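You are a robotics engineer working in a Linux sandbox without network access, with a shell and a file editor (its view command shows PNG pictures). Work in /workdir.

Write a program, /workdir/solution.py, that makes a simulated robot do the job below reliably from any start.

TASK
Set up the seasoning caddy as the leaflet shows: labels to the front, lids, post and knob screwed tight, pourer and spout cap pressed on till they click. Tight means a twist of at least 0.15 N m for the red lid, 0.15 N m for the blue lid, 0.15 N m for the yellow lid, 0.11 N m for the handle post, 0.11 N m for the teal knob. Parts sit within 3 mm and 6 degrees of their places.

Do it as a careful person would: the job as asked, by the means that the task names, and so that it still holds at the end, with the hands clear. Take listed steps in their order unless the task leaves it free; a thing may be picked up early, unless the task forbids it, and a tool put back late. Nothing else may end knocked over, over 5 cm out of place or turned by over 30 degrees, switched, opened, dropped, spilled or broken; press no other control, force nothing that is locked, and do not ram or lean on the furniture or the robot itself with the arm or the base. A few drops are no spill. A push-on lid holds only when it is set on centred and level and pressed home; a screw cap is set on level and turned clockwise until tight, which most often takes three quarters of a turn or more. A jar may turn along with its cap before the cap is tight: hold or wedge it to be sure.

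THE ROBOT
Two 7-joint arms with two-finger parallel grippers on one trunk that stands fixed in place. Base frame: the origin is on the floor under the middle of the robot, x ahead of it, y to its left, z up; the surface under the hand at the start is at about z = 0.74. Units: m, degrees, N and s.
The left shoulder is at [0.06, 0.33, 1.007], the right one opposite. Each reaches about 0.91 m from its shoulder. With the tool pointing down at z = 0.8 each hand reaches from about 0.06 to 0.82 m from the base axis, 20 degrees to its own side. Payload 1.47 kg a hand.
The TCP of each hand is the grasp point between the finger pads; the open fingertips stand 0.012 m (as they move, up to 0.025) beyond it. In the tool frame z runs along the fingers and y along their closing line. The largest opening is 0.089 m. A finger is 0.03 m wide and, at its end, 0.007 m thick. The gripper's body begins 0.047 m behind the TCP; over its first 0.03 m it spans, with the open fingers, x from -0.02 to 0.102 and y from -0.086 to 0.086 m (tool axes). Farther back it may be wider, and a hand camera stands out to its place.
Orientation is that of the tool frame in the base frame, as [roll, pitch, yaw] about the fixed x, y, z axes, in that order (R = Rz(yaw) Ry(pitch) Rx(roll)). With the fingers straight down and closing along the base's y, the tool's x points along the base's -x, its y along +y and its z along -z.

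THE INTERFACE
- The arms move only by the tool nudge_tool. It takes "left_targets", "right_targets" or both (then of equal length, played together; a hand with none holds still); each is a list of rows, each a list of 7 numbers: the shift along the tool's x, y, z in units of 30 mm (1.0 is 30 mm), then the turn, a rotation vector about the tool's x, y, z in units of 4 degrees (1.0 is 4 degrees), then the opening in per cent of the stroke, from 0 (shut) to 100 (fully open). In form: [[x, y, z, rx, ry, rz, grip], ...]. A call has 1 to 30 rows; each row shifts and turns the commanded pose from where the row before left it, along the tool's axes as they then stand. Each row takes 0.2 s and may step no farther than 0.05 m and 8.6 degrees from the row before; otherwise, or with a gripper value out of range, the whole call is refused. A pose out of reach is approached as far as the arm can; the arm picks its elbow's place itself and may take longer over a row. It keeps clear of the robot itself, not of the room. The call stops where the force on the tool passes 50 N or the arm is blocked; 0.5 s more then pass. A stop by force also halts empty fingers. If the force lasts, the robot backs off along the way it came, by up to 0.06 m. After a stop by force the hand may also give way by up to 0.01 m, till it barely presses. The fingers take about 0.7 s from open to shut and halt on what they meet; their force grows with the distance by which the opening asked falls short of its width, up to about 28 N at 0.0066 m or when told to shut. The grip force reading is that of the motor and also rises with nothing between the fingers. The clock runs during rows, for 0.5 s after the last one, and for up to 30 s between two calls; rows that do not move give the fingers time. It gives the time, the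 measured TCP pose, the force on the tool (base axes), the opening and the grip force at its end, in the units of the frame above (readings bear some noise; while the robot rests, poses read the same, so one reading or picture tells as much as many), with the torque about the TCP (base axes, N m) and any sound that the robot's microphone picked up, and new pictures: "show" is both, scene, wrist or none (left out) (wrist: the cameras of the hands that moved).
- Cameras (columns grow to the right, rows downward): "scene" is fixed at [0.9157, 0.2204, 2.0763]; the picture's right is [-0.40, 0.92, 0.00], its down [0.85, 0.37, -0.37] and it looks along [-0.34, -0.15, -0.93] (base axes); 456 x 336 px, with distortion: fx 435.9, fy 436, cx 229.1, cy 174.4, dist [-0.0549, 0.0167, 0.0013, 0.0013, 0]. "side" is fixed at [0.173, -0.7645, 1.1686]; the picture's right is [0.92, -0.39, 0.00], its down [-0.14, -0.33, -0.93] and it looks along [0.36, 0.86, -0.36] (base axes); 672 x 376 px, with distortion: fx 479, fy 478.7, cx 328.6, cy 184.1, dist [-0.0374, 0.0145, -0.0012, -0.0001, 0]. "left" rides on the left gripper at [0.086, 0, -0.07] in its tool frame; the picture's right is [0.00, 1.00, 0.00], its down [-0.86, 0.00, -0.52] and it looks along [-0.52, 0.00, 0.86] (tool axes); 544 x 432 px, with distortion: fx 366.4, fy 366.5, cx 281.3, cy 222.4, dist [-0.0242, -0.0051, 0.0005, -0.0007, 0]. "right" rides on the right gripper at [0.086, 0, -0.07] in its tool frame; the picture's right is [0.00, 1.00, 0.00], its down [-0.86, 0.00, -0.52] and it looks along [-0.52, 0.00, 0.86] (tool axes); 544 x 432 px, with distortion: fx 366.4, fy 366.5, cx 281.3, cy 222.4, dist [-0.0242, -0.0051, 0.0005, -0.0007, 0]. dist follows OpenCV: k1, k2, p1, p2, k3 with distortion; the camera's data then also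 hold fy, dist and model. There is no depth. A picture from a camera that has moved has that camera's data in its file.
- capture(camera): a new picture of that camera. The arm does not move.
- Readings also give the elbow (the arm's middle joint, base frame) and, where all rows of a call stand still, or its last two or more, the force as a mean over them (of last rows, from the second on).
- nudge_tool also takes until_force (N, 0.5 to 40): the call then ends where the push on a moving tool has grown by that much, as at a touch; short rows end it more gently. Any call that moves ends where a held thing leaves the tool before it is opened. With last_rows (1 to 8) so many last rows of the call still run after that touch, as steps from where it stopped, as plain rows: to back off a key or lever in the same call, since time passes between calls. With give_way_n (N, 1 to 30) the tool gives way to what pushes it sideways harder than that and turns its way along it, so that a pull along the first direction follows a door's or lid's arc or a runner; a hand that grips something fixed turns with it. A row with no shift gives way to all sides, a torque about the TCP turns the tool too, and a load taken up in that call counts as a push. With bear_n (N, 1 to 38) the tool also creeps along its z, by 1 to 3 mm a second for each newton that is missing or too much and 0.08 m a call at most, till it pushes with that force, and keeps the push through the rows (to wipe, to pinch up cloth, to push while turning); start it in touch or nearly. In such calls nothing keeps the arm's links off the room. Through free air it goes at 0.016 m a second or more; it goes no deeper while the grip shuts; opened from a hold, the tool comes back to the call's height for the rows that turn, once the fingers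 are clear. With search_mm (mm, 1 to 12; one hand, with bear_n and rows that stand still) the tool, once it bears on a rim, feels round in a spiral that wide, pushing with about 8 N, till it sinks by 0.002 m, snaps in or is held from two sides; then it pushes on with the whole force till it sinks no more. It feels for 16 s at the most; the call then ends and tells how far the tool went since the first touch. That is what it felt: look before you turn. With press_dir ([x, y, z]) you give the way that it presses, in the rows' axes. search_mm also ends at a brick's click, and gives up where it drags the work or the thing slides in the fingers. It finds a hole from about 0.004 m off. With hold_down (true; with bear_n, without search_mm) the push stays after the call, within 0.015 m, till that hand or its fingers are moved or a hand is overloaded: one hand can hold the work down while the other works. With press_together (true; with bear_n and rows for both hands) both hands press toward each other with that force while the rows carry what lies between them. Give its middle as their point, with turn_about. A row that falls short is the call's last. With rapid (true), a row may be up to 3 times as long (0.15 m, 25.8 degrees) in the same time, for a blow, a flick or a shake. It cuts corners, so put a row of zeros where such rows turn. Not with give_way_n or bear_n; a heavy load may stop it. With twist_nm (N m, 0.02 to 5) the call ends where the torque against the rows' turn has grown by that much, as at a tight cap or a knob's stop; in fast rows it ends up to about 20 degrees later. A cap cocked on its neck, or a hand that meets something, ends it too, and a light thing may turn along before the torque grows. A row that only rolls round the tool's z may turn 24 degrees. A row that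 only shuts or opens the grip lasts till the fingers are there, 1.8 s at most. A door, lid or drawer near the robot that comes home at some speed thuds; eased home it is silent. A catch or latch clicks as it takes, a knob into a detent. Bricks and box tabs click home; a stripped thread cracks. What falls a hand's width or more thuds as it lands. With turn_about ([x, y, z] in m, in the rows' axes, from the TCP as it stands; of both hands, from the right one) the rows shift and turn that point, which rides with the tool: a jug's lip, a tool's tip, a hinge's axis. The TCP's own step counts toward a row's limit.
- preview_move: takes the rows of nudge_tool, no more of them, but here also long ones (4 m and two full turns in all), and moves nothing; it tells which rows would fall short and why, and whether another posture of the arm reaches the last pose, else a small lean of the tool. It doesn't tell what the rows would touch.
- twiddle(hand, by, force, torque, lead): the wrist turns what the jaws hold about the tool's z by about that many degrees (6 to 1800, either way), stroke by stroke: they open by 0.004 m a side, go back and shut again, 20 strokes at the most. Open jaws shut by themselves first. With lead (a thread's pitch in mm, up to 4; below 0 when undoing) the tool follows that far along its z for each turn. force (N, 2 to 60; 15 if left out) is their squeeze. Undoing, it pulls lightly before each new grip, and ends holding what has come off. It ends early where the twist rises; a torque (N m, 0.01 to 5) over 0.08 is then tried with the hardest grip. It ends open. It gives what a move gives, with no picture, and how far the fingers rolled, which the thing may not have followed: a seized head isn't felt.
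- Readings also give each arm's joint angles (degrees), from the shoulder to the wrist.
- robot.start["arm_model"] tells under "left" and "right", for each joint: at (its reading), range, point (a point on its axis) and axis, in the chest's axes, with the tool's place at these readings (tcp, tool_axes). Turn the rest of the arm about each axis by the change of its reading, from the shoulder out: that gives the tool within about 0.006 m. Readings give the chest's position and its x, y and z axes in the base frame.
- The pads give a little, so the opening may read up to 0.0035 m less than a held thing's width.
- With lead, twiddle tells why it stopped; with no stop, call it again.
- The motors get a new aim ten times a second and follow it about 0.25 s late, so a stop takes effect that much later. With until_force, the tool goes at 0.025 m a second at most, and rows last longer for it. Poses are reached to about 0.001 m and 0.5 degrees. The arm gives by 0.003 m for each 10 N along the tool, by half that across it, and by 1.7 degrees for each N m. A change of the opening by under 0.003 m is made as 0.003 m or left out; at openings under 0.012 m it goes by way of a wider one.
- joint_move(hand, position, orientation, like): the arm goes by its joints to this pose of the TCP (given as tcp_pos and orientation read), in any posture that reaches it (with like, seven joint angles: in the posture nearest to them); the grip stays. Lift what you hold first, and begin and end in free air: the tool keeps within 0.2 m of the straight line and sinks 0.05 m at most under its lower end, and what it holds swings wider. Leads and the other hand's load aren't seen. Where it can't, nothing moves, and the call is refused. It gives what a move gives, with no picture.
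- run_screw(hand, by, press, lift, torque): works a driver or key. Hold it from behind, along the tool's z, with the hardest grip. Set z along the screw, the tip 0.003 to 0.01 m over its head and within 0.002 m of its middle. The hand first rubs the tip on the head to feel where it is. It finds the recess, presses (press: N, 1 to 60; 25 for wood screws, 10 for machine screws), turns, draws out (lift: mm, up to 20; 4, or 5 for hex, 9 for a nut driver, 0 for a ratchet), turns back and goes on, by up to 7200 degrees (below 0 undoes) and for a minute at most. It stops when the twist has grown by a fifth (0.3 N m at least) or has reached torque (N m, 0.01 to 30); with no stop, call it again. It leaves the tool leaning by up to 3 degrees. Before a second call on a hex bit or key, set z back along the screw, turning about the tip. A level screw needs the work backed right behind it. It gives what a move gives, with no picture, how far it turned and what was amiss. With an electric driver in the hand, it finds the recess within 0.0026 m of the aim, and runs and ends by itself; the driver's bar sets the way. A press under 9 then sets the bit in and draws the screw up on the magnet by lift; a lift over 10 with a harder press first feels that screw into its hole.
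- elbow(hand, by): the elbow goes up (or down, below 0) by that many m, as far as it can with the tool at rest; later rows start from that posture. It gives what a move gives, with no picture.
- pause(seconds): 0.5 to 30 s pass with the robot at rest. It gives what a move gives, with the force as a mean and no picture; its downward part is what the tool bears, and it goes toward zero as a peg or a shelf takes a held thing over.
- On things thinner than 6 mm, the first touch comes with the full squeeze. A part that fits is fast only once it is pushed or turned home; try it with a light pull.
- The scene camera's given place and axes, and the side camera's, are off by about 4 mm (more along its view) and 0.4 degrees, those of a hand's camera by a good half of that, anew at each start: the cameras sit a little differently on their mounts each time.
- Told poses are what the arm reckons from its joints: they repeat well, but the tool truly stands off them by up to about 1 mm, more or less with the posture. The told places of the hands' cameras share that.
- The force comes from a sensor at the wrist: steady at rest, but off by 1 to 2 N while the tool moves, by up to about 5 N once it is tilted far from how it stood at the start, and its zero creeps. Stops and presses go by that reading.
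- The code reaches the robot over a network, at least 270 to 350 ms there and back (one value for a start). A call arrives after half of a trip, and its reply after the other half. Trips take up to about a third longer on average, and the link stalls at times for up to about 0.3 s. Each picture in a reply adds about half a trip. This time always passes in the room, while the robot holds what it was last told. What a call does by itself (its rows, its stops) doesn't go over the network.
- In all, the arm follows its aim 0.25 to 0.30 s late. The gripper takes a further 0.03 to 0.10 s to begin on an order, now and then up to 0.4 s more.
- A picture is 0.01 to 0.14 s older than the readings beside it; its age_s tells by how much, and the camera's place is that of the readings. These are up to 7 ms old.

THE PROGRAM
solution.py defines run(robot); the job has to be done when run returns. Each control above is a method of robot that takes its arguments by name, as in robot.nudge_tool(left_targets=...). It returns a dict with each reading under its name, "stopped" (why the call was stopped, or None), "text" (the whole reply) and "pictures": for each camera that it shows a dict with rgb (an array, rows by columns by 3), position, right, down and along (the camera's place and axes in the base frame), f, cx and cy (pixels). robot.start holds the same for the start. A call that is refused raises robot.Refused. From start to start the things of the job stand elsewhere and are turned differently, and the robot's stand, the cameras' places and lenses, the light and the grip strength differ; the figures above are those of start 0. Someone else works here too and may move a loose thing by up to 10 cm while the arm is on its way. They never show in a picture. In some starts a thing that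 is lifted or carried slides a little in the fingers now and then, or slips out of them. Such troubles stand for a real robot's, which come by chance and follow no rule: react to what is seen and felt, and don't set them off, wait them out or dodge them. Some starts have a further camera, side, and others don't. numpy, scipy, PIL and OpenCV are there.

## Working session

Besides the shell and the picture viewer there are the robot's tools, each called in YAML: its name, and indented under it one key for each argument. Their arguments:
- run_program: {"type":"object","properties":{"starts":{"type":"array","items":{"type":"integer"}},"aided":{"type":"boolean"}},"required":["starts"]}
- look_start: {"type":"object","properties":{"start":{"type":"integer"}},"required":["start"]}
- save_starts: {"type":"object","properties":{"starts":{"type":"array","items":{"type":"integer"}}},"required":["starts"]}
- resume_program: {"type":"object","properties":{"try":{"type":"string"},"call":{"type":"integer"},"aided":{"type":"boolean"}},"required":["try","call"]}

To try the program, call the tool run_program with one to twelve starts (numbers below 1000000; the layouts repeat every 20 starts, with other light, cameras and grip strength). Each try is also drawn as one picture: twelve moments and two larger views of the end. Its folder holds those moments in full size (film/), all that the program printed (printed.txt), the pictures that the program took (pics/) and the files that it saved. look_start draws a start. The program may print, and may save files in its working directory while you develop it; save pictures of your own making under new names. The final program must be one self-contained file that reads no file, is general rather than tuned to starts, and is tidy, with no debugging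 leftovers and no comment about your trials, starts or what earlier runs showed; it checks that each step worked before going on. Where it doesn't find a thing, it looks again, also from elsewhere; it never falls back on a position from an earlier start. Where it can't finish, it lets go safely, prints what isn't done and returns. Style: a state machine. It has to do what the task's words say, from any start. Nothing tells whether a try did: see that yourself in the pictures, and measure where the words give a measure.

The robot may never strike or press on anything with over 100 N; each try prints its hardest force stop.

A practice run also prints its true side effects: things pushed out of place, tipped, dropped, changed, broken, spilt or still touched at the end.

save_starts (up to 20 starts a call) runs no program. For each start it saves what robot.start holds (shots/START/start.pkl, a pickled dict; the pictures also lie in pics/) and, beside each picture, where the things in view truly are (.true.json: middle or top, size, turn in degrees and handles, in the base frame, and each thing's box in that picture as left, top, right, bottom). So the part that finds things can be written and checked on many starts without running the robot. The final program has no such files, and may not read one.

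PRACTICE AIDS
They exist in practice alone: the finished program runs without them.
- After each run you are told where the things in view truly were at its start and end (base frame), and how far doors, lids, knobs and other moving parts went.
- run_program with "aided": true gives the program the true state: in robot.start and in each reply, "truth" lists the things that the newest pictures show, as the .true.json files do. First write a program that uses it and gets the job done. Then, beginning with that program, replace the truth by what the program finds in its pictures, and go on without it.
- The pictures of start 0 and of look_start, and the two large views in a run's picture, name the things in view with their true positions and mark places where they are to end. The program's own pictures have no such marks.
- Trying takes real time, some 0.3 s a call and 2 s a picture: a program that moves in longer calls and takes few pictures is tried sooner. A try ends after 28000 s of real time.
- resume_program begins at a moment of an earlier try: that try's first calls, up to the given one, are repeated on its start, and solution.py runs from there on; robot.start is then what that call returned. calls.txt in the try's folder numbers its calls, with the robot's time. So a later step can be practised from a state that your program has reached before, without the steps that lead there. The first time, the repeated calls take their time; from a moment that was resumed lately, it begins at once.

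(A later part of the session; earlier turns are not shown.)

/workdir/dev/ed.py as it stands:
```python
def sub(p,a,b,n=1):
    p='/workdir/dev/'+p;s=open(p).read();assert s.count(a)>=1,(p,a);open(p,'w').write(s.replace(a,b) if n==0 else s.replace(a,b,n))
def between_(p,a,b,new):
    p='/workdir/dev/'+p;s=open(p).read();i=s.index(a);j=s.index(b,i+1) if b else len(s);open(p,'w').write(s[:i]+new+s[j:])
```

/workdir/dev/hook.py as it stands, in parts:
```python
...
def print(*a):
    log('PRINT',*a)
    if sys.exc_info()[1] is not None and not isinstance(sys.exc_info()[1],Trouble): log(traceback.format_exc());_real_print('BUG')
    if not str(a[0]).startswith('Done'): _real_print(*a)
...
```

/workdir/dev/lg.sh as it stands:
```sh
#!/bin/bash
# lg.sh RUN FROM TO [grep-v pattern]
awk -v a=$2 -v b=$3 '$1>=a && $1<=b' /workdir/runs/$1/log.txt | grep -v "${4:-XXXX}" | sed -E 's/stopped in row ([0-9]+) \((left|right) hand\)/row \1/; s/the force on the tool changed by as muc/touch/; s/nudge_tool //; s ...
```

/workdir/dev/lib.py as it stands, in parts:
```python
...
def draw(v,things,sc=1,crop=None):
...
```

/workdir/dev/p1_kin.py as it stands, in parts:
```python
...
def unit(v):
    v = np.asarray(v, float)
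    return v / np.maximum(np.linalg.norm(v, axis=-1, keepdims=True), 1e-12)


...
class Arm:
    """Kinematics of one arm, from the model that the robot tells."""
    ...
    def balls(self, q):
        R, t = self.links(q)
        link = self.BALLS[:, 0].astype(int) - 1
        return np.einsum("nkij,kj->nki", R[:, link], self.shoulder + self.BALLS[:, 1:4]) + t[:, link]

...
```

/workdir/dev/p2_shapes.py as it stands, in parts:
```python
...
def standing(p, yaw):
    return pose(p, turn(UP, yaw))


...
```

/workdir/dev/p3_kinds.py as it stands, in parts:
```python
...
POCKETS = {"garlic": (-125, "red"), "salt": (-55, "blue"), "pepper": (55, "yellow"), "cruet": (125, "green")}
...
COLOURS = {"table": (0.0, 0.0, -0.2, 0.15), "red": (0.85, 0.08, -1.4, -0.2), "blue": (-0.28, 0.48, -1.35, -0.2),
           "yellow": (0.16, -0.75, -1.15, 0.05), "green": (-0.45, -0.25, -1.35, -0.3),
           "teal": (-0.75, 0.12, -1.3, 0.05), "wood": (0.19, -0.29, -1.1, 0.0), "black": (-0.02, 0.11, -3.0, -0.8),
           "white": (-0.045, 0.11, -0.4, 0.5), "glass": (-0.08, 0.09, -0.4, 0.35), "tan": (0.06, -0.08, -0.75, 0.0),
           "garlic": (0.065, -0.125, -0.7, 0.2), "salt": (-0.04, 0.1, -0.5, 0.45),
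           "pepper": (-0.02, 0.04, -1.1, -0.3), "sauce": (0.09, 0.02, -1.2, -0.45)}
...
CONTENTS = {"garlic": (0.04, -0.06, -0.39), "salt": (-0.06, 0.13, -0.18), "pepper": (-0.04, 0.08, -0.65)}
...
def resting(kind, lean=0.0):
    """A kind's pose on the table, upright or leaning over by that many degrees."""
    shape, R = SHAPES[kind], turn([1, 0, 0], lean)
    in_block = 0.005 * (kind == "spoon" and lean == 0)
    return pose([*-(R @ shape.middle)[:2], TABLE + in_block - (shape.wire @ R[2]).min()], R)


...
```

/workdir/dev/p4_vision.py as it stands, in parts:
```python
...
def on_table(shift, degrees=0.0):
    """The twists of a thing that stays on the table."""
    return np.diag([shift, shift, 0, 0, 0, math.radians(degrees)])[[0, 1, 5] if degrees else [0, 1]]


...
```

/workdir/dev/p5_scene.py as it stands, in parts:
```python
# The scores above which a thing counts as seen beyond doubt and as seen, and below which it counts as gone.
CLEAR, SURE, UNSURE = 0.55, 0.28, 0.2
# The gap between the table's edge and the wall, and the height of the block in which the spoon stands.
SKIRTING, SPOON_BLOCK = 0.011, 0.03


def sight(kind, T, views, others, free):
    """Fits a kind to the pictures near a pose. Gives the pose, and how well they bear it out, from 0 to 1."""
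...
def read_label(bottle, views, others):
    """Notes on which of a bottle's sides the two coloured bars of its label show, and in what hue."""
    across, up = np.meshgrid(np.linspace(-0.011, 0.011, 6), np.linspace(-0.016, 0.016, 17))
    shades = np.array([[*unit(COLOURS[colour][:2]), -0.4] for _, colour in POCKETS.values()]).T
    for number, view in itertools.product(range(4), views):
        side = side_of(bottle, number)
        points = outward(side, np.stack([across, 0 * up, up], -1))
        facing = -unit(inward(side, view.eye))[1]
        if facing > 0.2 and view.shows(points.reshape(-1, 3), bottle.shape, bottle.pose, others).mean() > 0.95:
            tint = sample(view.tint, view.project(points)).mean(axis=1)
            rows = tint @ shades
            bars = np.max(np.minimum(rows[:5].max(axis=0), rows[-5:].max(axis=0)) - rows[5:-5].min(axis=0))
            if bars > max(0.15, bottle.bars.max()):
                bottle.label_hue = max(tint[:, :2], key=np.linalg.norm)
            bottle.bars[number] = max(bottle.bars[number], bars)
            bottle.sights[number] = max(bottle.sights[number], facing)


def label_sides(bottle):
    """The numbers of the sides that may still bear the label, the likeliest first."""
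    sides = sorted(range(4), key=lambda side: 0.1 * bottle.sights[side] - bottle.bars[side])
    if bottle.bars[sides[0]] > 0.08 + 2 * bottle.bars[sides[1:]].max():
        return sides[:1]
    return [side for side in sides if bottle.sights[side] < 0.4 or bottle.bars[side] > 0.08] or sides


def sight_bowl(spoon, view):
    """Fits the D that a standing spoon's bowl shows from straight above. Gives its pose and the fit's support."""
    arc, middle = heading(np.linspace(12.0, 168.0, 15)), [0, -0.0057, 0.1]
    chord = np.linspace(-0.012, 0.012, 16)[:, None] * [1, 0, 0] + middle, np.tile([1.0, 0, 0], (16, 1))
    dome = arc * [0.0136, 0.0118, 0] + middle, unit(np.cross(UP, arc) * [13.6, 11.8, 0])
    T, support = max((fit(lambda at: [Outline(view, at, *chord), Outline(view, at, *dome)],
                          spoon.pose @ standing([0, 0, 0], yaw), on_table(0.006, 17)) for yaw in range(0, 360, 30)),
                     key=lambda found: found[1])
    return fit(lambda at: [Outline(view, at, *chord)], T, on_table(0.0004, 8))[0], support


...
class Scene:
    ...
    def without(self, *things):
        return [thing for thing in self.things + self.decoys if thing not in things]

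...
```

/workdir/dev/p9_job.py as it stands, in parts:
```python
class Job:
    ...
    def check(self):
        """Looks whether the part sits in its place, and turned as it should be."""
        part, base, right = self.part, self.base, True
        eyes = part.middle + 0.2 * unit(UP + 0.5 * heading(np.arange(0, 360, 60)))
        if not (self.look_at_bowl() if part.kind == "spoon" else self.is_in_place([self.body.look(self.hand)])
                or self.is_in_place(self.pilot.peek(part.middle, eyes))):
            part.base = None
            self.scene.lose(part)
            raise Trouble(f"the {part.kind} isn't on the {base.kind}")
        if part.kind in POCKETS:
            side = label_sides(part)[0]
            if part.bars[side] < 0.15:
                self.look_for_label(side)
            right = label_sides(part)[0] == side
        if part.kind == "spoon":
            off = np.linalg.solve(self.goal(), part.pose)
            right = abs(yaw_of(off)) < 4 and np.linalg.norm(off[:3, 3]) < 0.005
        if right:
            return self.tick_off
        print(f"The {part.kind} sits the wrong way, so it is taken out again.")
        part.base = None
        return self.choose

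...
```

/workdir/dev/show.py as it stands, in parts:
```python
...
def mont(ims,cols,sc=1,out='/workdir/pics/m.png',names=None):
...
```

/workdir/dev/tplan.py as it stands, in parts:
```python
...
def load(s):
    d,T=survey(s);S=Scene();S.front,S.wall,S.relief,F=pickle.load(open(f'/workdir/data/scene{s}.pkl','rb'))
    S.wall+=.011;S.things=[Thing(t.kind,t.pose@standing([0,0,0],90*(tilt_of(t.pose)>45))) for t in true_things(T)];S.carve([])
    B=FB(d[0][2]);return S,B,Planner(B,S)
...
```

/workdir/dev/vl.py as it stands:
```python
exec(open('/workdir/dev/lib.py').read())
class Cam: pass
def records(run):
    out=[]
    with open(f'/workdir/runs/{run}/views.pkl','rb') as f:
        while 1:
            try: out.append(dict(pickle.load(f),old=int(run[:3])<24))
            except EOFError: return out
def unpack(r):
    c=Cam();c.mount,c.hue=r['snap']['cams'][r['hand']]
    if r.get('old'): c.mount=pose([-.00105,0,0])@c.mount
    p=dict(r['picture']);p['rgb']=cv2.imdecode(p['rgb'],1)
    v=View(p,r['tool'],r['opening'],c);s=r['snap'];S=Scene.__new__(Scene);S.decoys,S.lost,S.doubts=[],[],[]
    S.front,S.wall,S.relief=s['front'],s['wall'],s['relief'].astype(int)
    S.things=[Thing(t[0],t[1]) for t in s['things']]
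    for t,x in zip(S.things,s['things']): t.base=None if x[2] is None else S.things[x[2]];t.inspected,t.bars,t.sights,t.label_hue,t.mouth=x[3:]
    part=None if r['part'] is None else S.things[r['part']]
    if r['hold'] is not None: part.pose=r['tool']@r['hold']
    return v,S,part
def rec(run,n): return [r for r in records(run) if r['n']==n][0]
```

```bash
cd /workdir; cat > /tmp/e.py <<'E'
exec(open('/workdir/dev/ed.py').read())
sub('p5_scene.py','''CLEAR, SURE, UNSURE = 0.55, 0.28, 0.2
''','''CLEAR, SURE, UNSURE = 0.55, 0.28, 0.2
# The contrast above which a label's bars are more than a reflection in the glass.
LABELLED = 0.19
''')
sub('p5_scene.py','''    shades = np.array([[*unit(COLOURS[colour][:2]), -0.4] for _, colour in POCKETS.values()]).T
''','''    kinds = CONTENTS if bottle.kind in CONTENTS else [bottle.kind]
    shades = np.array([[*unit(COLOURS[POCKETS[kind][1]][:2]), -0.4] for kind in kinds]).T
''')
sub('p5_scene.py','if bars > max(0.15, bottle.bars.max()):','if bars > max(LABELLED, bottle.bars.max()):')
between_('p5_scene.py','    sides = sorted(range(4), key=lambda side: 0.1','def sight_bowl','''    sides = sorted(range(4), key=lambda side: 0.3 * min(bottle.sights[side], 0.5) - bottle.bars[side])
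    if bottle.bars[sides[0]] > max(LABELLED, 1.5 * bottle.bars[sides[1:]].max()):
        return sides[:1]
    return [side for side in sides if bottle.sights[side] < 0.43 or bottle.bars[side] > LABELLED] or sides


''')
sub('p9_job.py','if part.bars[side] < 0.15:','if part.bars[side] < LABELLED:')
E
cat dev/ed.py; python3 /tmp/e.py; grep -n -A12 "^def label_sides" dev/p5_scene.py; grep -n " cap " runs/026_start19/log.txt | head -5
```

```text
def sub(p,a,b,n=1):
    p='/workdir/dev/'+p;s=open(p).read();assert s.count(a)>=1,(p,a);open(p,'w').write(s.replace(a,b) if n==0 else s.replace(a,b,n))
def between_(p,a,b,new):
    p='/workdir/dev/'+p;s=open(p).read();i=s.index(a);j=s.index(b,i+1) if b else len(s);open(p,'w').write(s[:i]+new+s[j:])
107:def label_sides(bottle):
108-    """The numbers of the sides that may still bear the label, the likeliest first."""
109-    sides = sorted(range(4), key=lambda side: 0.3 * min(bottle.sights[side], 0.5) - bottle.bars[side])
110-    if bottle.bars[sides[0]] > max(LABELLED, 1.5 * bottle.bars[sides[1:]].max()):
111-        return sides[:1]
112-    return [side for side in sides if bottle.sights[side] < 0.43 or bottle.bars[side] > LABELLED] or sides
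113-
114-
115-def sight_bowl(spoon, view):
116-    """Fits the D that a standing spoon's bowl shows from straight above. Gives its pose and the fit's support."""
117-    arc, middle = heading(np.linspace(12.0, 168.0, 15)), [0, -0.0057, 0.1]
118-    chord = np.linspace(-0.012, 0.012, 16)[:, None] * [1, 0, 0] + middle, np.tile([1.0, 0, 0], (16, 1))
119-    dome = arc * [0.0136, 0.0118, 0] + middle, unit(np.cross(UP, arc) * [13.6, 11.8, 0])
301: 471   1034 inspect cap left
302: 476   1046     reorient cap 1 0.81 axis 0 err [ 0.3 -0.8  0. ] tilt 0.0/0.0 dyaw -0.0 [-115.0]
303: 480   1058     reorient cap 2 0.56 axis -178 err [-4.6 -0.8 -2.3] tilt 90.0/0.0 dyaw -0.0 [-115.0]
304: 480   1058     refit cap 0.46 shown 0.60 moved [3.1 0.1] err [-1.5 -0.8 -2.3] tilt 90.0/0.0 dyaw -0.0
305: 480   1058 plan cap left
```

```bash
cd /workdir; export OMP_NUM_THREADS=1 OPENBLAS_NUM_THREADS=1; dev/lg.sh 026_start19 471 570 | head -70;  cat > /tmp/a.py <<'E'
exec(open('/workdir/dev/vl.py').read())
ims=[];names=[]
for r in records('026_start19'):
    if 475<r['n']<500:
        v,S,p=unpack(r)
        if p is not None: ims.append(draw(v,[p],3,(p,300)));names.append(str(r['n']))
mont(ims,6,names=names)
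E
python3 /tmp/a.py
```

```text
 471 1034 tick_off pourer left
 471 1034 PRINT Done: pourer on the cruet.
 471 1034 choose left
 471 1034 inspect cap left
 476 1046 reorient cap 1 0.81 axis 0 err [ 0.3 -0.8 0. ] dyaw -0.0 [-115.0]
 480 1058 reorient cap 2 0.56 axis -178 err [-4.6 -0.8 -2.3] tilt 90.0/0.0 dyaw -0.0 [-115.0]
 480 1058 refit cap 0.46 shown 0.60 moved [3.1 0.1] err [-1.5 -0.8 -2.3] tilt 90.0/0.0
 480 1058 plan cap left
 480 1058 approach cap left tilt 45 yaw -178 q [ 15. 15. 18. 92. 22. 110. -143.]
 484 1069 refit cap 0.43 shown 0.16 moved [2.8 0.3] err [ 1.4 -0.7 -2.3] tilt 90.0/0.0
 486 1071 refit cap 0.46 shown 0.16 moved [1.4 0.4] err [ 2.9 -0.5 -2.3] tilt 90.0/0.0
 486 1071 refit cap 0.47 shown 0.16 moved [-0.1 0.3] err [ 2.8 -0.6 -2.3] tilt 90.0/0.0
 488 1080 {'until_force': 4.0} z 0.8895 op 0.0360 F [ 0. -1. 1.]
 489 1086 {'until_force': 4.0} z 0.7724 op 0.0360 F [ 0. -1. 1.]
 489 1086 MISS [0.4 0.9 1.5]
 489 1086 grasp cap left
 492 1094 MISS [ 0.1 -1.2 -0.4]
 494 1097 hold off 0.0 x -2.6 z 30.7 err [ 2.4 -0.4 -2.5] tilt 89.7/0.0
 494 1097 carry cap left
 497 1105 seat cap left tilt 45 yaw -60 q [ 28. 34. 2. 79. -23. 107. -29.]
 498 1106 hold off 12.3 x -10.9 z 39.8 err [-7.3 12.2 2.7] tilt 2.2/90.0
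 498 1106 choose cap left
 498 1106 carry cap left
 501 1114 MISS [ 1.1 -0.5 -0.5]
 502 1115 seat cap left tilt 43 yaw 30 q [ 2. 34. -2. 78. 22. 106. 29.]
 503 1116 hold off 0.0 x -10.9 z 39.8 err [-13.4 -8.9 2.6] tilt 0.4/88.0
 503 1116 refit knob 0.77 shown 0.27 moved [-4.7 -4.3] err [-5.9 -6.5 -0.1]
 503 1116 refit pourer 0.64 shown 0.30 moved [-1.6 0. ] err [-1.6 -1.5 0. ]
 505 1120 {'until_force': 5} row 10: touch z 0.9106 op 0.0176 F [ 0. -1. 0.]
 506 1122 {'bear_n': 7} z 0.9083 op 0.0176 F [1. 1. 8.]
 507 1124 {'bear_n': 7} z 0.9083 op 0.0176 F [1. 0. 7.]
 508 1125 hold off 0.7 x -10.5 z 40.3 err [-12.7 -8.6 1.3] tilt 0.5/97.0
 508 1125 feel_in cap left
 509 1132 {'bear_n': 10, 'search_mm': 5} row 3: it sank and bears again, or is held from z 0.8896 op 0.0176 F [ 0. -0. 1.]
 509 1132 settle cap left
 510 1133 {} ['heard: thud'] z 0.8896 op 0.0268 F [ 0. -1. 0.]
 511 1135 come_over cap left
 511 1135 approach cap left tilt 0 yaw -120 q [ -34. -4. 48. 121. 3. 61. -107.]
 517 1145 refit cap 0.00 shown 0.48 moved [0. 0.] err [-67.7 18.2 138. ] tilt 0.0/90.0
 518 1147 press cap left
 520 1151 {'until_force': 4.0} z 0.9162 op 0.0000 F [ 0. -0. 0.]
 520 1151 PRINT Trouble in 'press': the fingertips don't meet the cap
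 520 1151 recover cap left
 521 1153 MISS [-1.1 0.4 0.7]
 522 1154 choose cap left
 522 1154 come_over cap left
 522 1154 approach cap left tilt 0 yaw 120 q [ 58. -3. -42. 121. -2. 61. 137.]
 525 1163 joint_move {} ['miss 7'] z 0.9703 op 0.0445 F [ 0. -0. 1.]
 528 1167 refit cap 0.00 shown 0.48 moved [0. 0.] err [-67.7 16.4 138. ] tilt 0.0/90.0
 529 1168 press cap left
 531 1173 {'until_force': 4.0} z 0.9169 op 0.0000 F [ 0. -1. 0.]
 531 1173 PRINT Trouble in 'press': the fingertips don't meet the cap
 531 1173 recover cap left
 532 1175 choose cap left
 532 1175 come_over cap left
 532 1175 approach cap left tilt 0 yaw -120 q [ -47. -5. 61. 121. 5. 61. -109.]
 538 1188 refit cap 0.00 shown 0.48 moved [0. 0.] err [-68.2 18.6 138. ] tilt 0.0/90.0
 539 1189 press cap left
 541 1194 {'until_force': 4.0} z 0.9165 op 0.0000 F [-0. -1. 0.]
 541 1194 PRINT Trouble in 'press': the fingertips don't meet the cap
 541 1194 recover cap left
 542 1196 choose cap left
 542 1196 come_over cap left
 542 1196 approach cap left tilt 0 yaw 119 q [ 59. -3. -43. 121. -3. 61. 137.]
 545 1204 joint_move {} ['miss 11'] z 0.9696 op 0.0445 F [ 0. -0. 0.]
 548 1208 refit cap 0.00 shown 0.48 moved [0. 0.] err [-67.6 16.6 138. ] tilt 0.0/90.0
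 549 1210 press cap left
 551 1214 {'until_force': 4.0} z 0.9162 op 0.0000 F [ 0. -0. 0.]
 551 1214 PRINT Trouble in 'press': the fingertips don't meet the cap
 551 1214 recover cap left
```

View /workdir/pics/m.png

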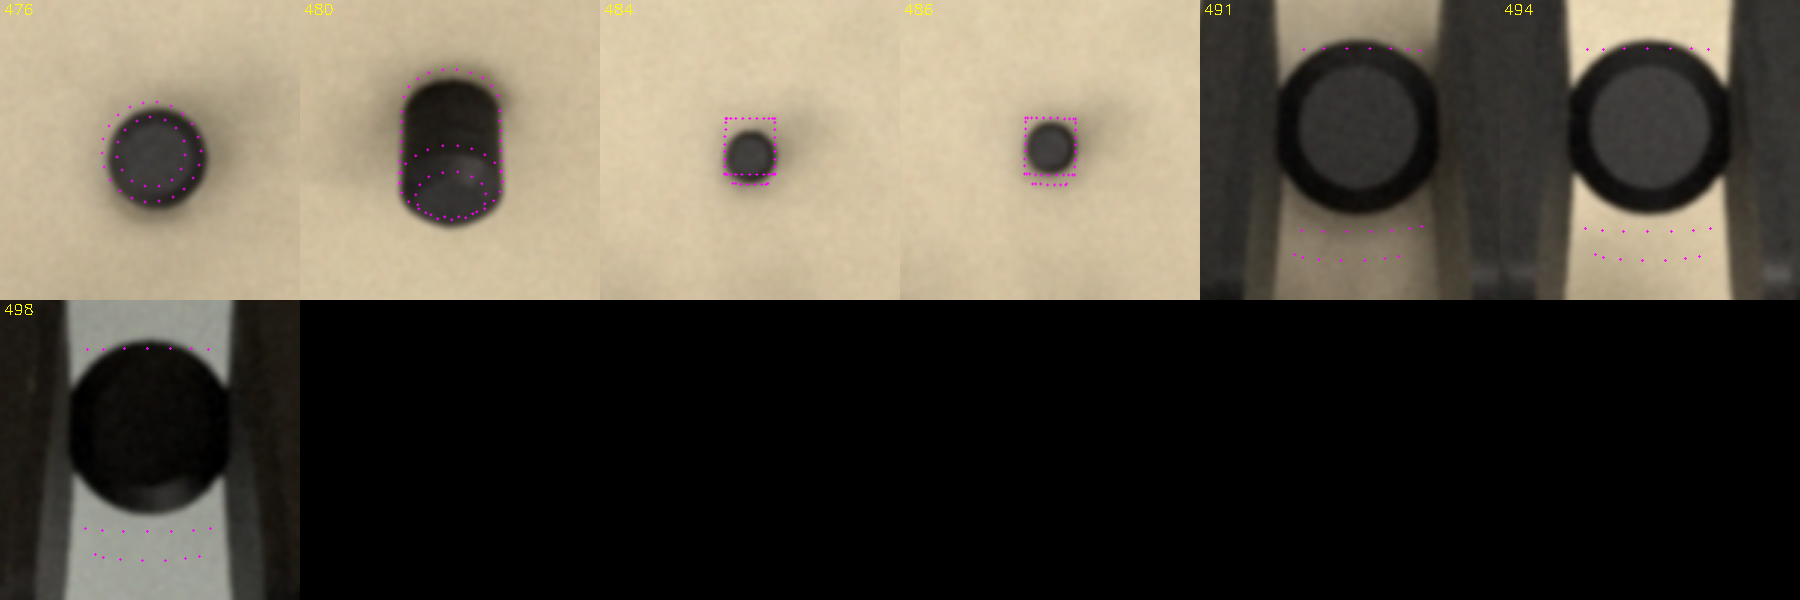

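```bash
cd /workdir; export OMP_NUM_THREADS=1 OPENBLAS_NUM_THREADS=1; cat > dev/tcap.py <<'E'
exec(open('/workdir/dev/vl.py').read())
runs=sorted(os.path.basename(p) for p in glob.glob('/workdir/runs/02[456]_start*') if os.path.exists(p+'/views.pkl'))[int(sys.argv[1])::2]
for run in runs:
    R=[r for r in records(run) if r['state']=='inspect' and r['part'] is not None and r['snap']['things'][r['part']][0]=='cap'][:2]
    if len(R)<2: continue
    V=[unpack(r)[0] for r in R];_,S,p=unpack(R[1]);tr=[x for x in R[0]['truth'] if x['kind']=='cap'][0]
    spot=p.middle*[1,1,0];res=[]
    for views in (V[:1],V[1:],V):
        res.append([max(sight('cap',standing(spot,yaw)@resting('cap',lean),views,S.without(p),on_table(.01,17*(lean==90)))[1] for yaw in range(0,360 if lean==90 else 1,30)) for lean in (0,90,180)])
    print(run,R[0]['n'],'tilt',tr['tilt'],[r['hand'][0] for r in R],*np.array(res))
E
(python3 dev/tcap.py 0 & python3 dev/tcap.py 1; wait) | sort -k4,4n
```

```text
025_start26 408 tilt 0 ['r', 'r'] [0.85 0.4  0.  ] [0.76 0.65 0.67] [0.62 0.53 0.6 ]
025_start30 379 tilt 0 ['l', 'l'] [0.86 0.42 0.  ] [0.73 0.63 0.58] [0.77 0.54 0.54]
025_start33 359 tilt 0 ['r', 'r'] [0.82 0.41 0.  ] [0.74 0.61 0.68] [0.62 0.53 0.6 ]
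025_start35 402 tilt 0 ['r', 'r'] [0.83 0.4  0.  ] [0.71 0.69 0.52] [0.7  0.54 0.48]
025_start36 347 tilt 0 ['r', 'r'] [0.88 0.41 0.  ] [0.83 0.68 0.78] [0.81 0.56 0.7 ]
026_start1 383 tilt 0 ['l', 'l'] [0.92 0.44 0.  ] [0.57 0.6  0.43] [0.6  0.56 0.38]
026_start19 476 tilt 0 ['l', 'l'] [0.81 0.39 0.  ] [0.66 0.64 0.53] [0.49 0.56 0.49]
026_start28 443 tilt 0 ['r', 'r'] [0.81 0.44 0.  ] [0.74 0.66 0.72] [0.57 0.54 0.64]
026_start30 404 tilt 0 ['l', 'l'] [0.89 0.45 0.  ] [0.7  0.61 0.65] [0.74 0.52 0.59]
026_start35 398 tilt 0 ['r', 'r'] [0.86 0.41 0.  ] [0.71 0.68 0.49] [0.7  0.55 0.44]
026_start7 485 tilt 0 ['r', 'r'] [0.89 0.48 0.  ] [0.65 0.69 0.39] [0.6  0.57 0.35]
024_start12 417 tilt 90 ['r', 'r'] [0.42 0.74 0.35] [0.23 0.78 0.28] [0.36 0.49 0.32]
025_start22 391 tilt 90 ['r', 'r'] [0.44 0.81 0.  ] [0.52 0.74 0.47] [0.48 0.67 0.42]
025_start31 353 tilt 90 ['r', 'r'] [0.48 0.81 0.  ] [0.65 0.83 0.59] [0.55 0.64 0.54]
025_start34 359 tilt 90 ['r', 'r'] [0.39 0.74 0.  ] [0.62 0.74 0.62] [0.56 0.66 0.57]
025_start37 478 tilt 90 ['r', 'r'] [0.47 0.77 0.  ] [0.59 0.79 0.6 ] [0.5  0.66 0.56]
025_start38 500 tilt 90 ['l', 'l'] [0.42 0.81 0.  ] [0.57 0.77 0.53] [0.51 0.63 0.5 ]
026_start12 412 tilt 90 ['r', 'r'] [0.36 0.78 0.  ] [0.51 0.86 0.48] [0.47 0.63 0.44]
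026_start2 381 tilt 90 ['r', 'r'] [0.48 0.75 0.  ] [0.5  0.79 0.43] [0.45 0.78 0.43]
026_start29 429 tilt 90 ['r', 'r'] [0.51 0.8  0.  ] [0.5  0.73 0.52] [0.47 0.67 0.47]
026_start34 423 tilt 90 ['r', 'r'] [0.46 0.76 0.  ] [0.59 0.79 0.61] [0.5  0.69 0.56]
026_start37 423 tilt 90 ['r', 'r'] [0.46 0.78 0.  ] [0.6  0.78 0.59] [0.56 0.7  0.57]
026_start38 474 tilt 90 ['l', 'l'] [0.38 0.74 0.  ] [0.57 0.75 0.52] [0.53 0.67 0.5 ]
```

```bash
cd /workdir; cat dev/p2_shapes.py
```

```text
EDGE_SPACING = 0.0025
FAINT = 0.06


def pose(p=(0, 0, 0), R=np.eye(3)):
    T = np.eye(4)
    T[:3, :3], T[:3, 3] = R, p
    return T


def standing(p, yaw):
    return pose(p, turn(UP, yaw))


def raised(T, by):
    return pose(T[:3, 3] + by * UP, T[:3, :3])


def yaw_of(T):
    return math.degrees(math.atan2(T[1, 0], T[0, 0]))


def tilt_of(T):
    return math.degrees(math.acos(np.clip(T[2, 2], -1, 1)))


def outward(T, points):
    return points @ T[:3, :3].T + T[:3, 3]


def inward(T, points):
    return (points - T[:3, 3]) @ T[:3, :3]


class Prism:
    """A rectangle with rounded corners, drawn out along z. Sizes are given in mm."""

    def __init__(self, foot, top, half, corner=None, at=(0, 0), colour=None, edges="", facing_front=False):
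        half_x, half_y = np.broadcast_to(half, 2)
        self.half = np.array([half_x, half_y, (top - foot) / 2]) / 1000
        self.corner = (min(half_x, half_y) if corner is None else corner) / 1000
        self.frame = pose(R=turn([1, 0, 0], 90.0 * facing_front)) @ pose(np.array([*at, (foot + top) / 2]) / 1000)
        self.colour, self.edges = colour, edges
        self.solid = top > foot
        self.ring, self.normals = self.rim(max(12, int(self.girth() / EDGE_SPACING)))

    def rim(self, count):
        """Evenly spread points round the section, with their outward normals."""
        angle = np.arange(0.0, 360.0, 3.0) + 1.5
        normals = heading(angle)
        line = np.sign(normals) * (self.half - self.corner) + self.corner * normals
        line, normals = np.vstack([line, line[:1]]), np.vstack([normals, normals[:1]])
        way = np.r_[0, np.cumsum(np.linalg.norm(np.diff(line, axis=0), axis=1) + 1e-9)]
        where = (np.arange(count) + 0.5) * way[-1] / count
        points, normals = (np.stack([np.interp(where, way, c) for c in a.T], 1) for a in (line, normals))
        return points, unit(normals)

    def girth(self):
        return 4 * (self.half[0] + self.half[1] - 2 * self.corner) + 2 * math.pi * self.corner

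    def wire(self):
        """Points on both rims and on four lines between them."""
        spacing = 0.006
        rim = self.rim(max(8, int(self.girth() / spacing)))[0]
        diagonal = heading(np.arange(45.0, 360.0, 90.0))
        corners = np.sign(diagonal) * (self.half - self.corner) + self.corner * diagonal
        heights = np.linspace(-1, 1, 2 + int(2 * self.half[2] / spacing)) * self.half[2]
        points = [rim + z * UP for z in heights[[0, -1]]] + [corners + z * UP for z in heights]
        return outward(self.frame, np.vstack(points))

    def edge_points(self, eye):
        """Points and directions of the edges that face an eye: top rim, bottom rim and side outlines."""
        eye, height = inward(self.frame, eye), self.half[2]
        facing = (dot(eye - self.ring, self.normals) > 0) & self.solid
        points, tangents = [np.zeros((0, 3))], [np.zeros((0, 3))]
        for name, sign in (("t", 1), ("b", -1)):
            if name in self.edges:
                shown = facing | (sign * eye[2] > height)
                points.append(self.ring[shown] + sign * height * UP)
                tangents.append(np.cross(UP, self.normals[shown]))
        if "s" in self.edges and facing.any():
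            bearing = angle_about(UP, -eye * [1, 1, 0], self.ring - eye * [1, 1, 0])
            heights = np.arange(EDGE_SPACING / 2 - height, height, EDGE_SPACING)[:, None] * UP
            points += [self.ring[side] + heights for side in (bearing.argmin(), bearing.argmax())]
            tangents += [np.tile(UP, (2 * len(heights), 1))]
        return outward(self.frame, np.vstack(points)), np.vstack(tangents) @ self.frame[:3, :3].T

    def skin(self):
        """Points on the top and the side, away from their edges, with their normals."""
        inset = min(0.0022, self.half[0] / 2)
        rim, normals = self.rim(int(np.clip(self.girth() / 0.007, 8, 60)))
        points = [(rim - inset * normals) * size + self.half[2] * UP for size in (1, 0.6)]
        facing = [np.tile(UP, (len(rim) * len(points), 1))]
        for z in np.arange(0.004 - self.half[2], self.half[2] - 0.002, 0.009):
            points.append(rim + z * UP)
            facing.append(normals)
        return outward(self.frame, np.vstack(points)), np.vstack(facing) @ self.frame[:3, :3].T

    def distance(self, points):
        q = np.abs(inward(self.frame, points)) - self.half
        x, y, z = q[..., 0] + self.corner, q[..., 1] + self.corner, q[..., 2]
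        side = np.hypot(np.maximum(x, 0), np.maximum(y, 0)) + np.minimum(np.maximum(x, y), 0) - self.corner
        return np.hypot(np.maximum(side, 0), np.maximum(z, 0)) + np.minimum(np.maximum(side, z), 0)

    def hides(self, eye, points, grown):
        """Whether the prism, grown by a margin, stands between the eye and each point."""
        eye, half = inward(self.frame, eye), np.maximum(self.half + grown, 1e-5)
        ray = inward(self.frame, points) - eye + 1e-12
        low, high = (-half - eye) / ray, (half - eye) / ray
        enter, leave = np.minimum(low, high).max(axis=1), np.maximum(low, high).min(axis=1)
        radius = np.hypot(*(self.half[:2] - self.corner)) + self.corner + grown
        a, b = dot(ray[:, :2], ray[:, :2]), ray[:, :2] @ eye[:2]
        root = np.sqrt(np.maximum(b * b - a * (eye[:2] @ eye[:2] - radius ** 2), 0))
        return np.maximum(np.maximum(enter, (-b - root) / a), 0) < np.minimum(np.minimum(leave, (root - b) / a), 1)


class Shape:
    """A rigid body made of prisms; flat ones are only marks on it."""

    def __init__(self, *prisms, in_sight=None):
        self.prisms = prisms
        self.solids = [prism for prism in prisms if prism.solid]
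        self.in_sight = self.solids[:in_sight]
        self.wire = np.vstack([prism.wire for prism in self.solids])
        self.low, self.high = self.wire.min(axis=0), self.wire.max(axis=0)
        self.middle = (self.low + self.high) / 2
        self.radius = np.linalg.norm(self.wire - self.middle, axis=1).max()

    def paint(self):
        """For each coloured prism, the points of its surface that no later prism covers, and their normals."""
        parts = []
        for i, prism in enumerate(self.prisms):
            if prism.colour:
                points, normals = prism.skin()
                bare = np.all([np.ones(len(points))] + [p.distance(points) > 0.001 for p in self.prisms[i + 1:]], 0)
                parts.append((prism, points[bare], normals[bare]))
        return parts

    def distance(self, points):
        return np.min([prism.distance(points) for prism in self.solids], axis=0)

    def nearest(self, points, within):
        close = points[((points > self.low - within) & (points < self.high + within)).all(axis=1)]
        return min(within, self.distance(close).min()) if len(close) else within

    def gap(self, T, other, other_T, within):
        """The distance between two placed shapes, or `within` if it is larger."""
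        apart = np.linalg.norm(outward(T, self.middle) - outward(other_T, other.middle))
        if apart > self.radius + other.radius + within:
            return within
        relative = np.linalg.solve(T, other_T)
        return min(self.nearest(outward(relative, other.wire), within),
                   other.nearest(inward(relative, self.wire), within))


@functools.lru_cache(maxsize=None)
def gripper_shape(millimetres):
    half = millimetres / 2
    tip = 55 * math.cos(math.asin((half - 9) / 55)) - 29.9
    fingers = [Prism(foot, top, (width, out / 2), 0, (0, side * (half + out / 2)))
               for foot, top, width, out in ((tip - 12, tip, 16, 7.5), (tip - 40, tip - 12, 16, 14),
                                             (tip - 56, tip - 38, 16, 26), (-85, tip - 56, 12, 44))
               for side in (1, -1)]
    return Shape(*fingers, Prism(-90, -43, (30, 53), 10), Prism(-180, -90, (38, 53), 25), Prism(-250, -180, 42),
                 Prism(-120, -78, (15, 22), 0, (-45, 0)), Prism(-104, -60, (24, 18), 0, (90, 0)),
                 Prism(-128, -90, (25, 15), 0, (55, 0)), in_sight=6)


def gripper(opening):
    return gripper_shape(round(opening * 1000))
```

```bash
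cd /workdir; for f in runs/02[456]_start*/log.txt; do awk -v f=$f '/ come_over /{c=1;k=$4} / (press|screw|recover) /{if(c&&last)print k,last,f; c=0;last=""} c&&/refit/&&($4==k){last=($5=="lid"?$6:$5)}' $f; done | sort -k1,1 -k2,2n | awk '{if(n[$1]++<4)print}'
```

```text
blue 0.61 runs/024_start1/log.txt
cap 0.02 runs/026_start19/log.txt
cap 0.02 runs/026_start19/log.txt
cap 0.06 runs/026_start19/log.txt
cap 0.33 runs/026_start30/log.txt
pourer 0.38 runs/026_start30/log.txt
pourer 0.40 runs/025_start30/log.txt
pourer 0.42 runs/024_start1/log.txt
pourer 0.45 runs/026_start28/log.txt
red 0.72 runs/026_start37/log.txt
```

```bash
cd /workdir; grep -n -B22 -A12 "forearm" runs/026_start29/log.txt | cut -c1-190 | head -70
```

```text
1-   0      0 survey  
2-   3      7     MISS [ 0.6 -0.7  0.9]
3-   7     14     MISS [ 1.  -0.2 -1.1]
4-  12     22     MISS [-0.3 -1.1 -0.7]
5-  24     43     joint_move {}  ['miss 8'] z 1.0682 op 0.0888 F [ 0. -0.  0.] Mz 0.00
6-  58     94 choose  
7-  58     94 inspect garlic 
8-  62    126     refit garlic 0.62 shown 0.52 moved [-0.1 -0.2] err [ 0.9  0.2 -0.3] tilt 0.0/0.0 dyaw -0.3
9-  65    135     MISS [-0.6 -0.9 -0.7]
10-  67    137     refit garlic 0.60 shown 0.55 moved [ 0.7 -0.1] err [ 1.6  0.1 -0.3] tilt 0.0/0.0 dyaw -2.2
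11-  67    137 plan garlic 
12-  67    137 approach garlic left tilt 0 yaw -14 q [-38. -67.  37. 172.  35.  73. -47.]
13-  71    145     refit garlic 0.62 shown 0.67 moved [-0.5  0.8] err [ 1.1  0.9 -0.3] tilt 0.0/0.0 dyaw 0.5
14-  73    149     refit garlic 0.55 shown 0.59 moved [-0.1  0.1] err [ 0.9  0.9 -0.3] tilt 0.0/0.0 dyaw 0.5
15-  73    149     refit garlic 0.55 shown 0.59 moved [-0.  0.] err [ 0.9  0.9 -0.3] tilt 0.0/0.0 dyaw 0.6
16:  75    153     nudge_tool {'until_force': 4.0} stopped in row 1 (left hand): the arm was blocked (forearm on somethin [] z 0.8742 op 0.0640 F [-1.  0. -0.] Mz -0.01
17:  75    153 PRINT Trouble in 'approach': stopped in row 1 (left hand): the arm was blocked (forearm on something outside); the commanded pose is now the measured one
18-  75    153 recover garlic left
19-  76    155 choose garlic left
20-  76    155 inspect pepper left
21-  76    155 plan pepper left
22-  76    155 approach pepper left tilt 0 yaw -50 q [ 17. -46.   1. 170.   1.  56. -33.]
23-  79    160     refit pepper 0.53 shown 0.67 moved [-0.  -0.6] err [ 0.3  0.9 -0.3] tilt 0.0/0.0 dyaw 0.2
24-  81    164     refit pepper 0.40 shown 0.59 moved [ 0.1 -0. ] err [ 0.4  0.9 -0.2] tilt 0.0/0.0 dyaw 0.3
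25-  81    164     refit pepper 0.40 shown 0.59 moved [ 0. -0.] err [ 0.4  0.9 -0.2] tilt 0.0/0.0 dyaw 0.3
26-  83    170     nudge_tool {'until_force': 4.0}  [] z 0.8043 op 0.0640 F [-0. -0. -1.] Mz 0.00
27-  83    170 grasp pepper left
28-  87    177     hold off 0.0 x -0.4 z 64.4 err [ 0.6  0.2 -0.1] tilt 0.1/0.0 dyaw 0.3
29-  87    177 carry pepper left
```

```bash
cd /workdir; export OMP_NUM_THREADS=1 OPENBLAS_NUM_THREADS=1; cat dev/p1_kin.py | sed -n 40,159p; cat > /tmp/a.py <<'E'
exec(open('/workdir/dev/vl.py').read())
st=pickle.load(open('/workdir/runs/026_start29/start.pkl','rb'))
A=Arm(st,'left');q=np.array([-38.,-67,37,172,35,73,-47])
r=rec('026_start29',73);v,S,p=unpack(r)
np.set_printoptions(precision=3)
print(S.wall,S.front,p.middle,r['tool'][:3,3]);print(np.c_[A.balls(q[None])[0],Arm.BALLS[:,4],Arm.BALLS[:,0]])
for t in S.things: print(t.kind,t.middle)
E
python3 /tmp/a.py; grep -n "^7[3-6] \|^ *7[3-6][ :.]" runs/026_start29/calls.txt | cut -c1-300; ls runs/026_start29 runs/026_start29/film | head -40
```

```text
def rotvec(R):
    return Rotation.from_matrix(R).as_rotvec()


def angle_about(axis, a, b):
    return np.degrees(np.arctan2(dot(np.cross(a, b), axis), dot(a, b)))


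def pointing_down(yaw, pitch=0.0, roll=0.0):
    """Tool axes with the camera toward `yaw`; pitch leans the hand back from the camera, roll sideways."""
    return turn(UP, yaw) @ turn([0, 1, 0], -np.asarray(pitch)) @ turn([1, 0, 0], 180.0 + np.asarray(roll))


class Arm:
    """Kinematics of one arm, from the model that the robot tells."""

    SQUARE = np.array([0.0, 0.0, 0.0, 90.0, 0.0, 90.0, 0.0])
    # Link, place from the shoulder in the square posture, radius.
    BALLS = np.array([
        (2, 0, -.07, 0, .055), (2, 0, -.07, .11, .055), (2, 0, 0, .13, .055), (3, 0, 0, .21, .05),
        (3, .0525, 0, .293, .052), (4, .0525, .07, .293, .048), (4, .13, .07, .37, .048),
        (4, .13, 0, .37, .048), (4, .21, 0, .37, .046), (5, .27, .03, .37, .035), (5, .33, .07, .37, .03),
        (5, .395, .065, .37, .043), (6, .395, 0, .37, .045), (6, .471, 0, .39, .043), (6, .471, 0, .33, .04)])

    def __init__(self, start, hand):
        model = start["arm_model"][hand]
        chest, origin = np.array(start["chest axes"]).T, np.array(start["chest position"])
        self.limits = np.array(model["range"], float)
        self.at = np.array(model["at"], float)
        self.points = np.array(model["point"]) @ chest.T + origin
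        self.axes = unit(np.array(model["axis"]) @ chest.T)
        self.tcp = chest @ model["tcp"] + origin
        self.tool = Rotation.from_matrix(chest @ np.array(model["tool_axes"]).T).as_matrix()
        self.tcp, self.tool, self.points, self.axes = (a[0] for a in self.forward(self.SQUARE[None]))
        self.at = self.SQUARE
        self.shoulder = self.points[0]

    def links(self, q):
        """How each link has moved from the reference posture: rotations and shifts."""
        steps = turn(self.axes, q - self.at)
        R, t = np.broadcast_to(np.eye(3), (len(q), 3, 3)), np.zeros((len(q), 3))
        Rs, ts = [], []
        for i in range(7):
            t = t + np.einsum("nij,nj->ni", R, self.points[i] - steps[:, i] @ self.points[i])
            R = R @ steps[:, i]
            Rs.append(R)
            ts.append(t)
        return np.stack(Rs, 1), np.stack(ts, 1)

    def forward(self, q):
        R, t = self.links(q)
        return (R[:, 6] @ self.tcp + t[:, 6], R[:, 6] @ self.tool,
                np.einsum("nkij,kj->nki", R, self.points) + t, np.einsum("nkij,kj->nki", R, self.axes))

    def tool_at(self, q):
        p, R = self.forward(q[None])[:2]
        return pose(p[0], R[0])

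    def balls(self, q):
        R, t = self.links(q)
        link = self.BALLS[:, 0].astype(int) - 1
        return np.einsum("nkij,kj->nki", R[:, link], self.shoulder + self.BALLS[:, 1:4]) + t[:, link]

    def postures(self, p, R):
        """The elbow-up joint angles that give a tool pose, and how far each leans from upright."""
        upper, fore = self.points[3] - self.shoulder, self.points[4] - self.points[3]
        flange = self.tcp - self.points[4]
        l1, l2 = np.linalg.norm(upper), np.linalg.norm(fore)
        a = R[:, 2]
        spin = np.radians(np.arange(0.0, 360.0, 3.0))[:, None]
        e = np.tile(np.cos(spin) * R[:, 0] + np.sin(spin) * R[:, 1], (2, 1))
        branch = np.repeat([1.0, -1.0], len(spin))
        d = p + flange[2] * a - flange[0] * e - self.shoulder
        far = np.linalg.norm(d, axis=1)
        d = unit(d)
        at_wrist = np.arccos(np.clip((l2 ** 2 + far ** 2 - l1 ** 2) / (2 * l2 * far), -1, 1))
        at_shoulder = np.arccos(np.clip((l1 ** 2 + far ** 2 - l2 ** 2) / (2 * l1 * far), -1, 1))
        ratio = np.cos(at_wrist + math.atan2(fore[2], fore[0])) / np.hypot(dot(e, d), d @ a)
        theta = (np.arctan2(d @ a, dot(e, d)) + branch * np.arccos(np.clip(ratio, -1, 1)))[:, None]
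        forearm = np.cos(theta) * e + np.sin(theta) * a
        side = unit(np.cross(d, forearm))
        above = np.cross(d, side)
        rise = (at_shoulder + math.atan2(upper[0], upper[2]))[:, None]
        arm = np.cos(rise) * d + np.sin(rise) * above
        wrist = np.cross(e, a)
        lean = angle_about(d, unit(UP - d * d[:, 2:]), above)
        keep = (np.abs(ratio) < 1) & (far < l1 + l2 - 0.004) & (np.abs(lean) < 75)
        signs = np.sign(dot(self.axes, np.array([UP, [0, 1, 0], UP, [0, 1, 0], [1, 0, 0], [0, 1, 0], UP])))
        out = []
        for way in (1.0, -1.0):
            hinge = way * unit(np.cross(UP, arm))
            q = np.stack([angle_about(UP, np.array([0, 1.0, 0]), hinge), angle_about(hinge, UP, arm),
                          angle_about(arm, hinge, side), angle_about(side, arm, forearm) - 90,
                          angle_about(forearm, side, wrist), angle_about(wrist, forearm, e),
                          angle_about(-a, e * np.sign(self.tool[0, 0]), R[:, 0])], 1)
            out.append(wrap(self.SQUARE + q * signs))
        q, lean, keep = np.vstack(out), np.tile(lean, 2), np.tile(keep, 2)
        keep &= self.room(q).min(axis=1) > 2
        return q[keep], lean[keep]

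    def room(self, q):
        """Degrees left to each joint's nearer limit."""
        return np.minimum(q - self.limits[:, 0], self.limits[:, 1] - q)

    def follow(self, q, poses):
        """The joint angles on the way through tool poses, the joints moving as little as they can."""
        q, way = np.array(q, float), []
        for T in poses:
            for _ in range(6):
                at, axes_now, points, axes = (v[0] for v in self.forward(q[None]))
                miss = np.r_[T[:3, 3] - at, 0.3 * rotvec(T[:3, :3] @ axes_now.T)]
                if np.linalg.norm(miss) < 3e-4:
                    break
                J = np.vstack([np.cross(axes, at - points).T, 0.3 * axes.T])
                q = q + np.degrees(J.T @ np.linalg.solve(J @ J.T + 2e-5 * np.eye(6), miss))
            if np.linalg.norm(miss) > 1e-3:
                return None
            way.append(q)
        return np.array(way)
0.5500000000000007 0.19700000000000004 [0.258 0.341 0.783] [0.259 0.34  0.875]
[[ 0.103  0.275  1.007  0.055  2.   ]
 [ 0.023  0.212  1.05   0.055  2.   ]
 [-0.034  0.256  1.058  0.055  2.   ]
 [-0.092  0.211  1.089  0.05   3.   ]
 [-0.12   0.149  1.16   0.052  3.   ]
 [-0.142  0.203  1.199  0.048  4.   ]
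 [-0.04   0.216  1.237  0.048  4.   ]
 [-0.019  0.162  1.198  0.048  4.   ]
 [ 0.046  0.204  1.175  0.046  4.   ]
 [ 0.078  0.26   1.158  0.035  5.   ]
 [ 0.104  0.325  1.142  0.03   5.   ]
 [ 0.159  0.355  1.123  0.043  5.   ]
 [ 0.195  0.3    1.123  0.045  6.   ]
 [ 0.258  0.341  1.143  0.043  6.   ]
 [ 0.259  0.342  1.083  0.04   6.   ]]
caddy [0.483 0.079 0.769]
yellow lid [0.332 0.18  0.751]
sifter [ 0.257 -0.199  0.748]
sifter [0.246 0.445 0.748]
knob [ 0.346 -0.167  0.757]
sifter [0.335 0.058 0.748]
red lid [ 0.275 -0.028  0.751]
post [ 0.505 -0.191  0.811]
blue lid [0.265 0.036 0.751]
salt [0.529 0.481 0.783]
pourer [ 0.359 -0.049  0.759]
garlic [0.258 0.341 0.783]
cap [ 0.294 -0.112  0.749]
pepper [0.279 0.259 0.783]
spoon [ 0.337 -0.278  0.802]
cruet [0.359 0.334 0.796]
73:73 148.9 s nudge_tool
74:74 150.4 s nudge_tool
75:75 153.4 s nudge_tool
76:76 155.3 s nudge_tool
runs/026_start29:
calls.txt
film
film.png
log.txt
pics
printed.txt
snap058.pkl
snap096.pkl
snap118.pkl
snap139.pkl
snap161.pkl
snap182.pkl
snap206.pkl
snap227.pkl
snap252.pkl
snap285.pkl
snap350.pkl
snap424.pkl
snap470.pkl
snap496.pkl
snap521.pkl
solution.py
start.pkl
views.pkl

runs/026_start29/film:
00_0s.png
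01_35s.png
02_85s.png
03_153s.png
04_215s.png
05_338s.png
06_466s.png
07_815s.png
08_954s.png
09_1117s.png
10_1415s.png
11_1590s.png
```

```bash
cd /workdir; python3 - <<'E'
import cv2,numpy as np,glob
ims=[cv2.imread(p) for p in ['runs/026_start29/film/03_153s.png']+sorted(glob.glob('shots/9/pics/*scene.png'))+sorted(glob.glob('shots/9/pics/*side.png'))]
print([i.shape for i in ims])
h=600;cv2.imwrite('pics/m.png',np.hstack([cv2.resize(i,(int(i.shape[1]*h/i.shape[0]),h)) for i in ims]))
E
```

```text
[(400, 640, 3), (336, 456, 3), (376, 672, 3)]
```

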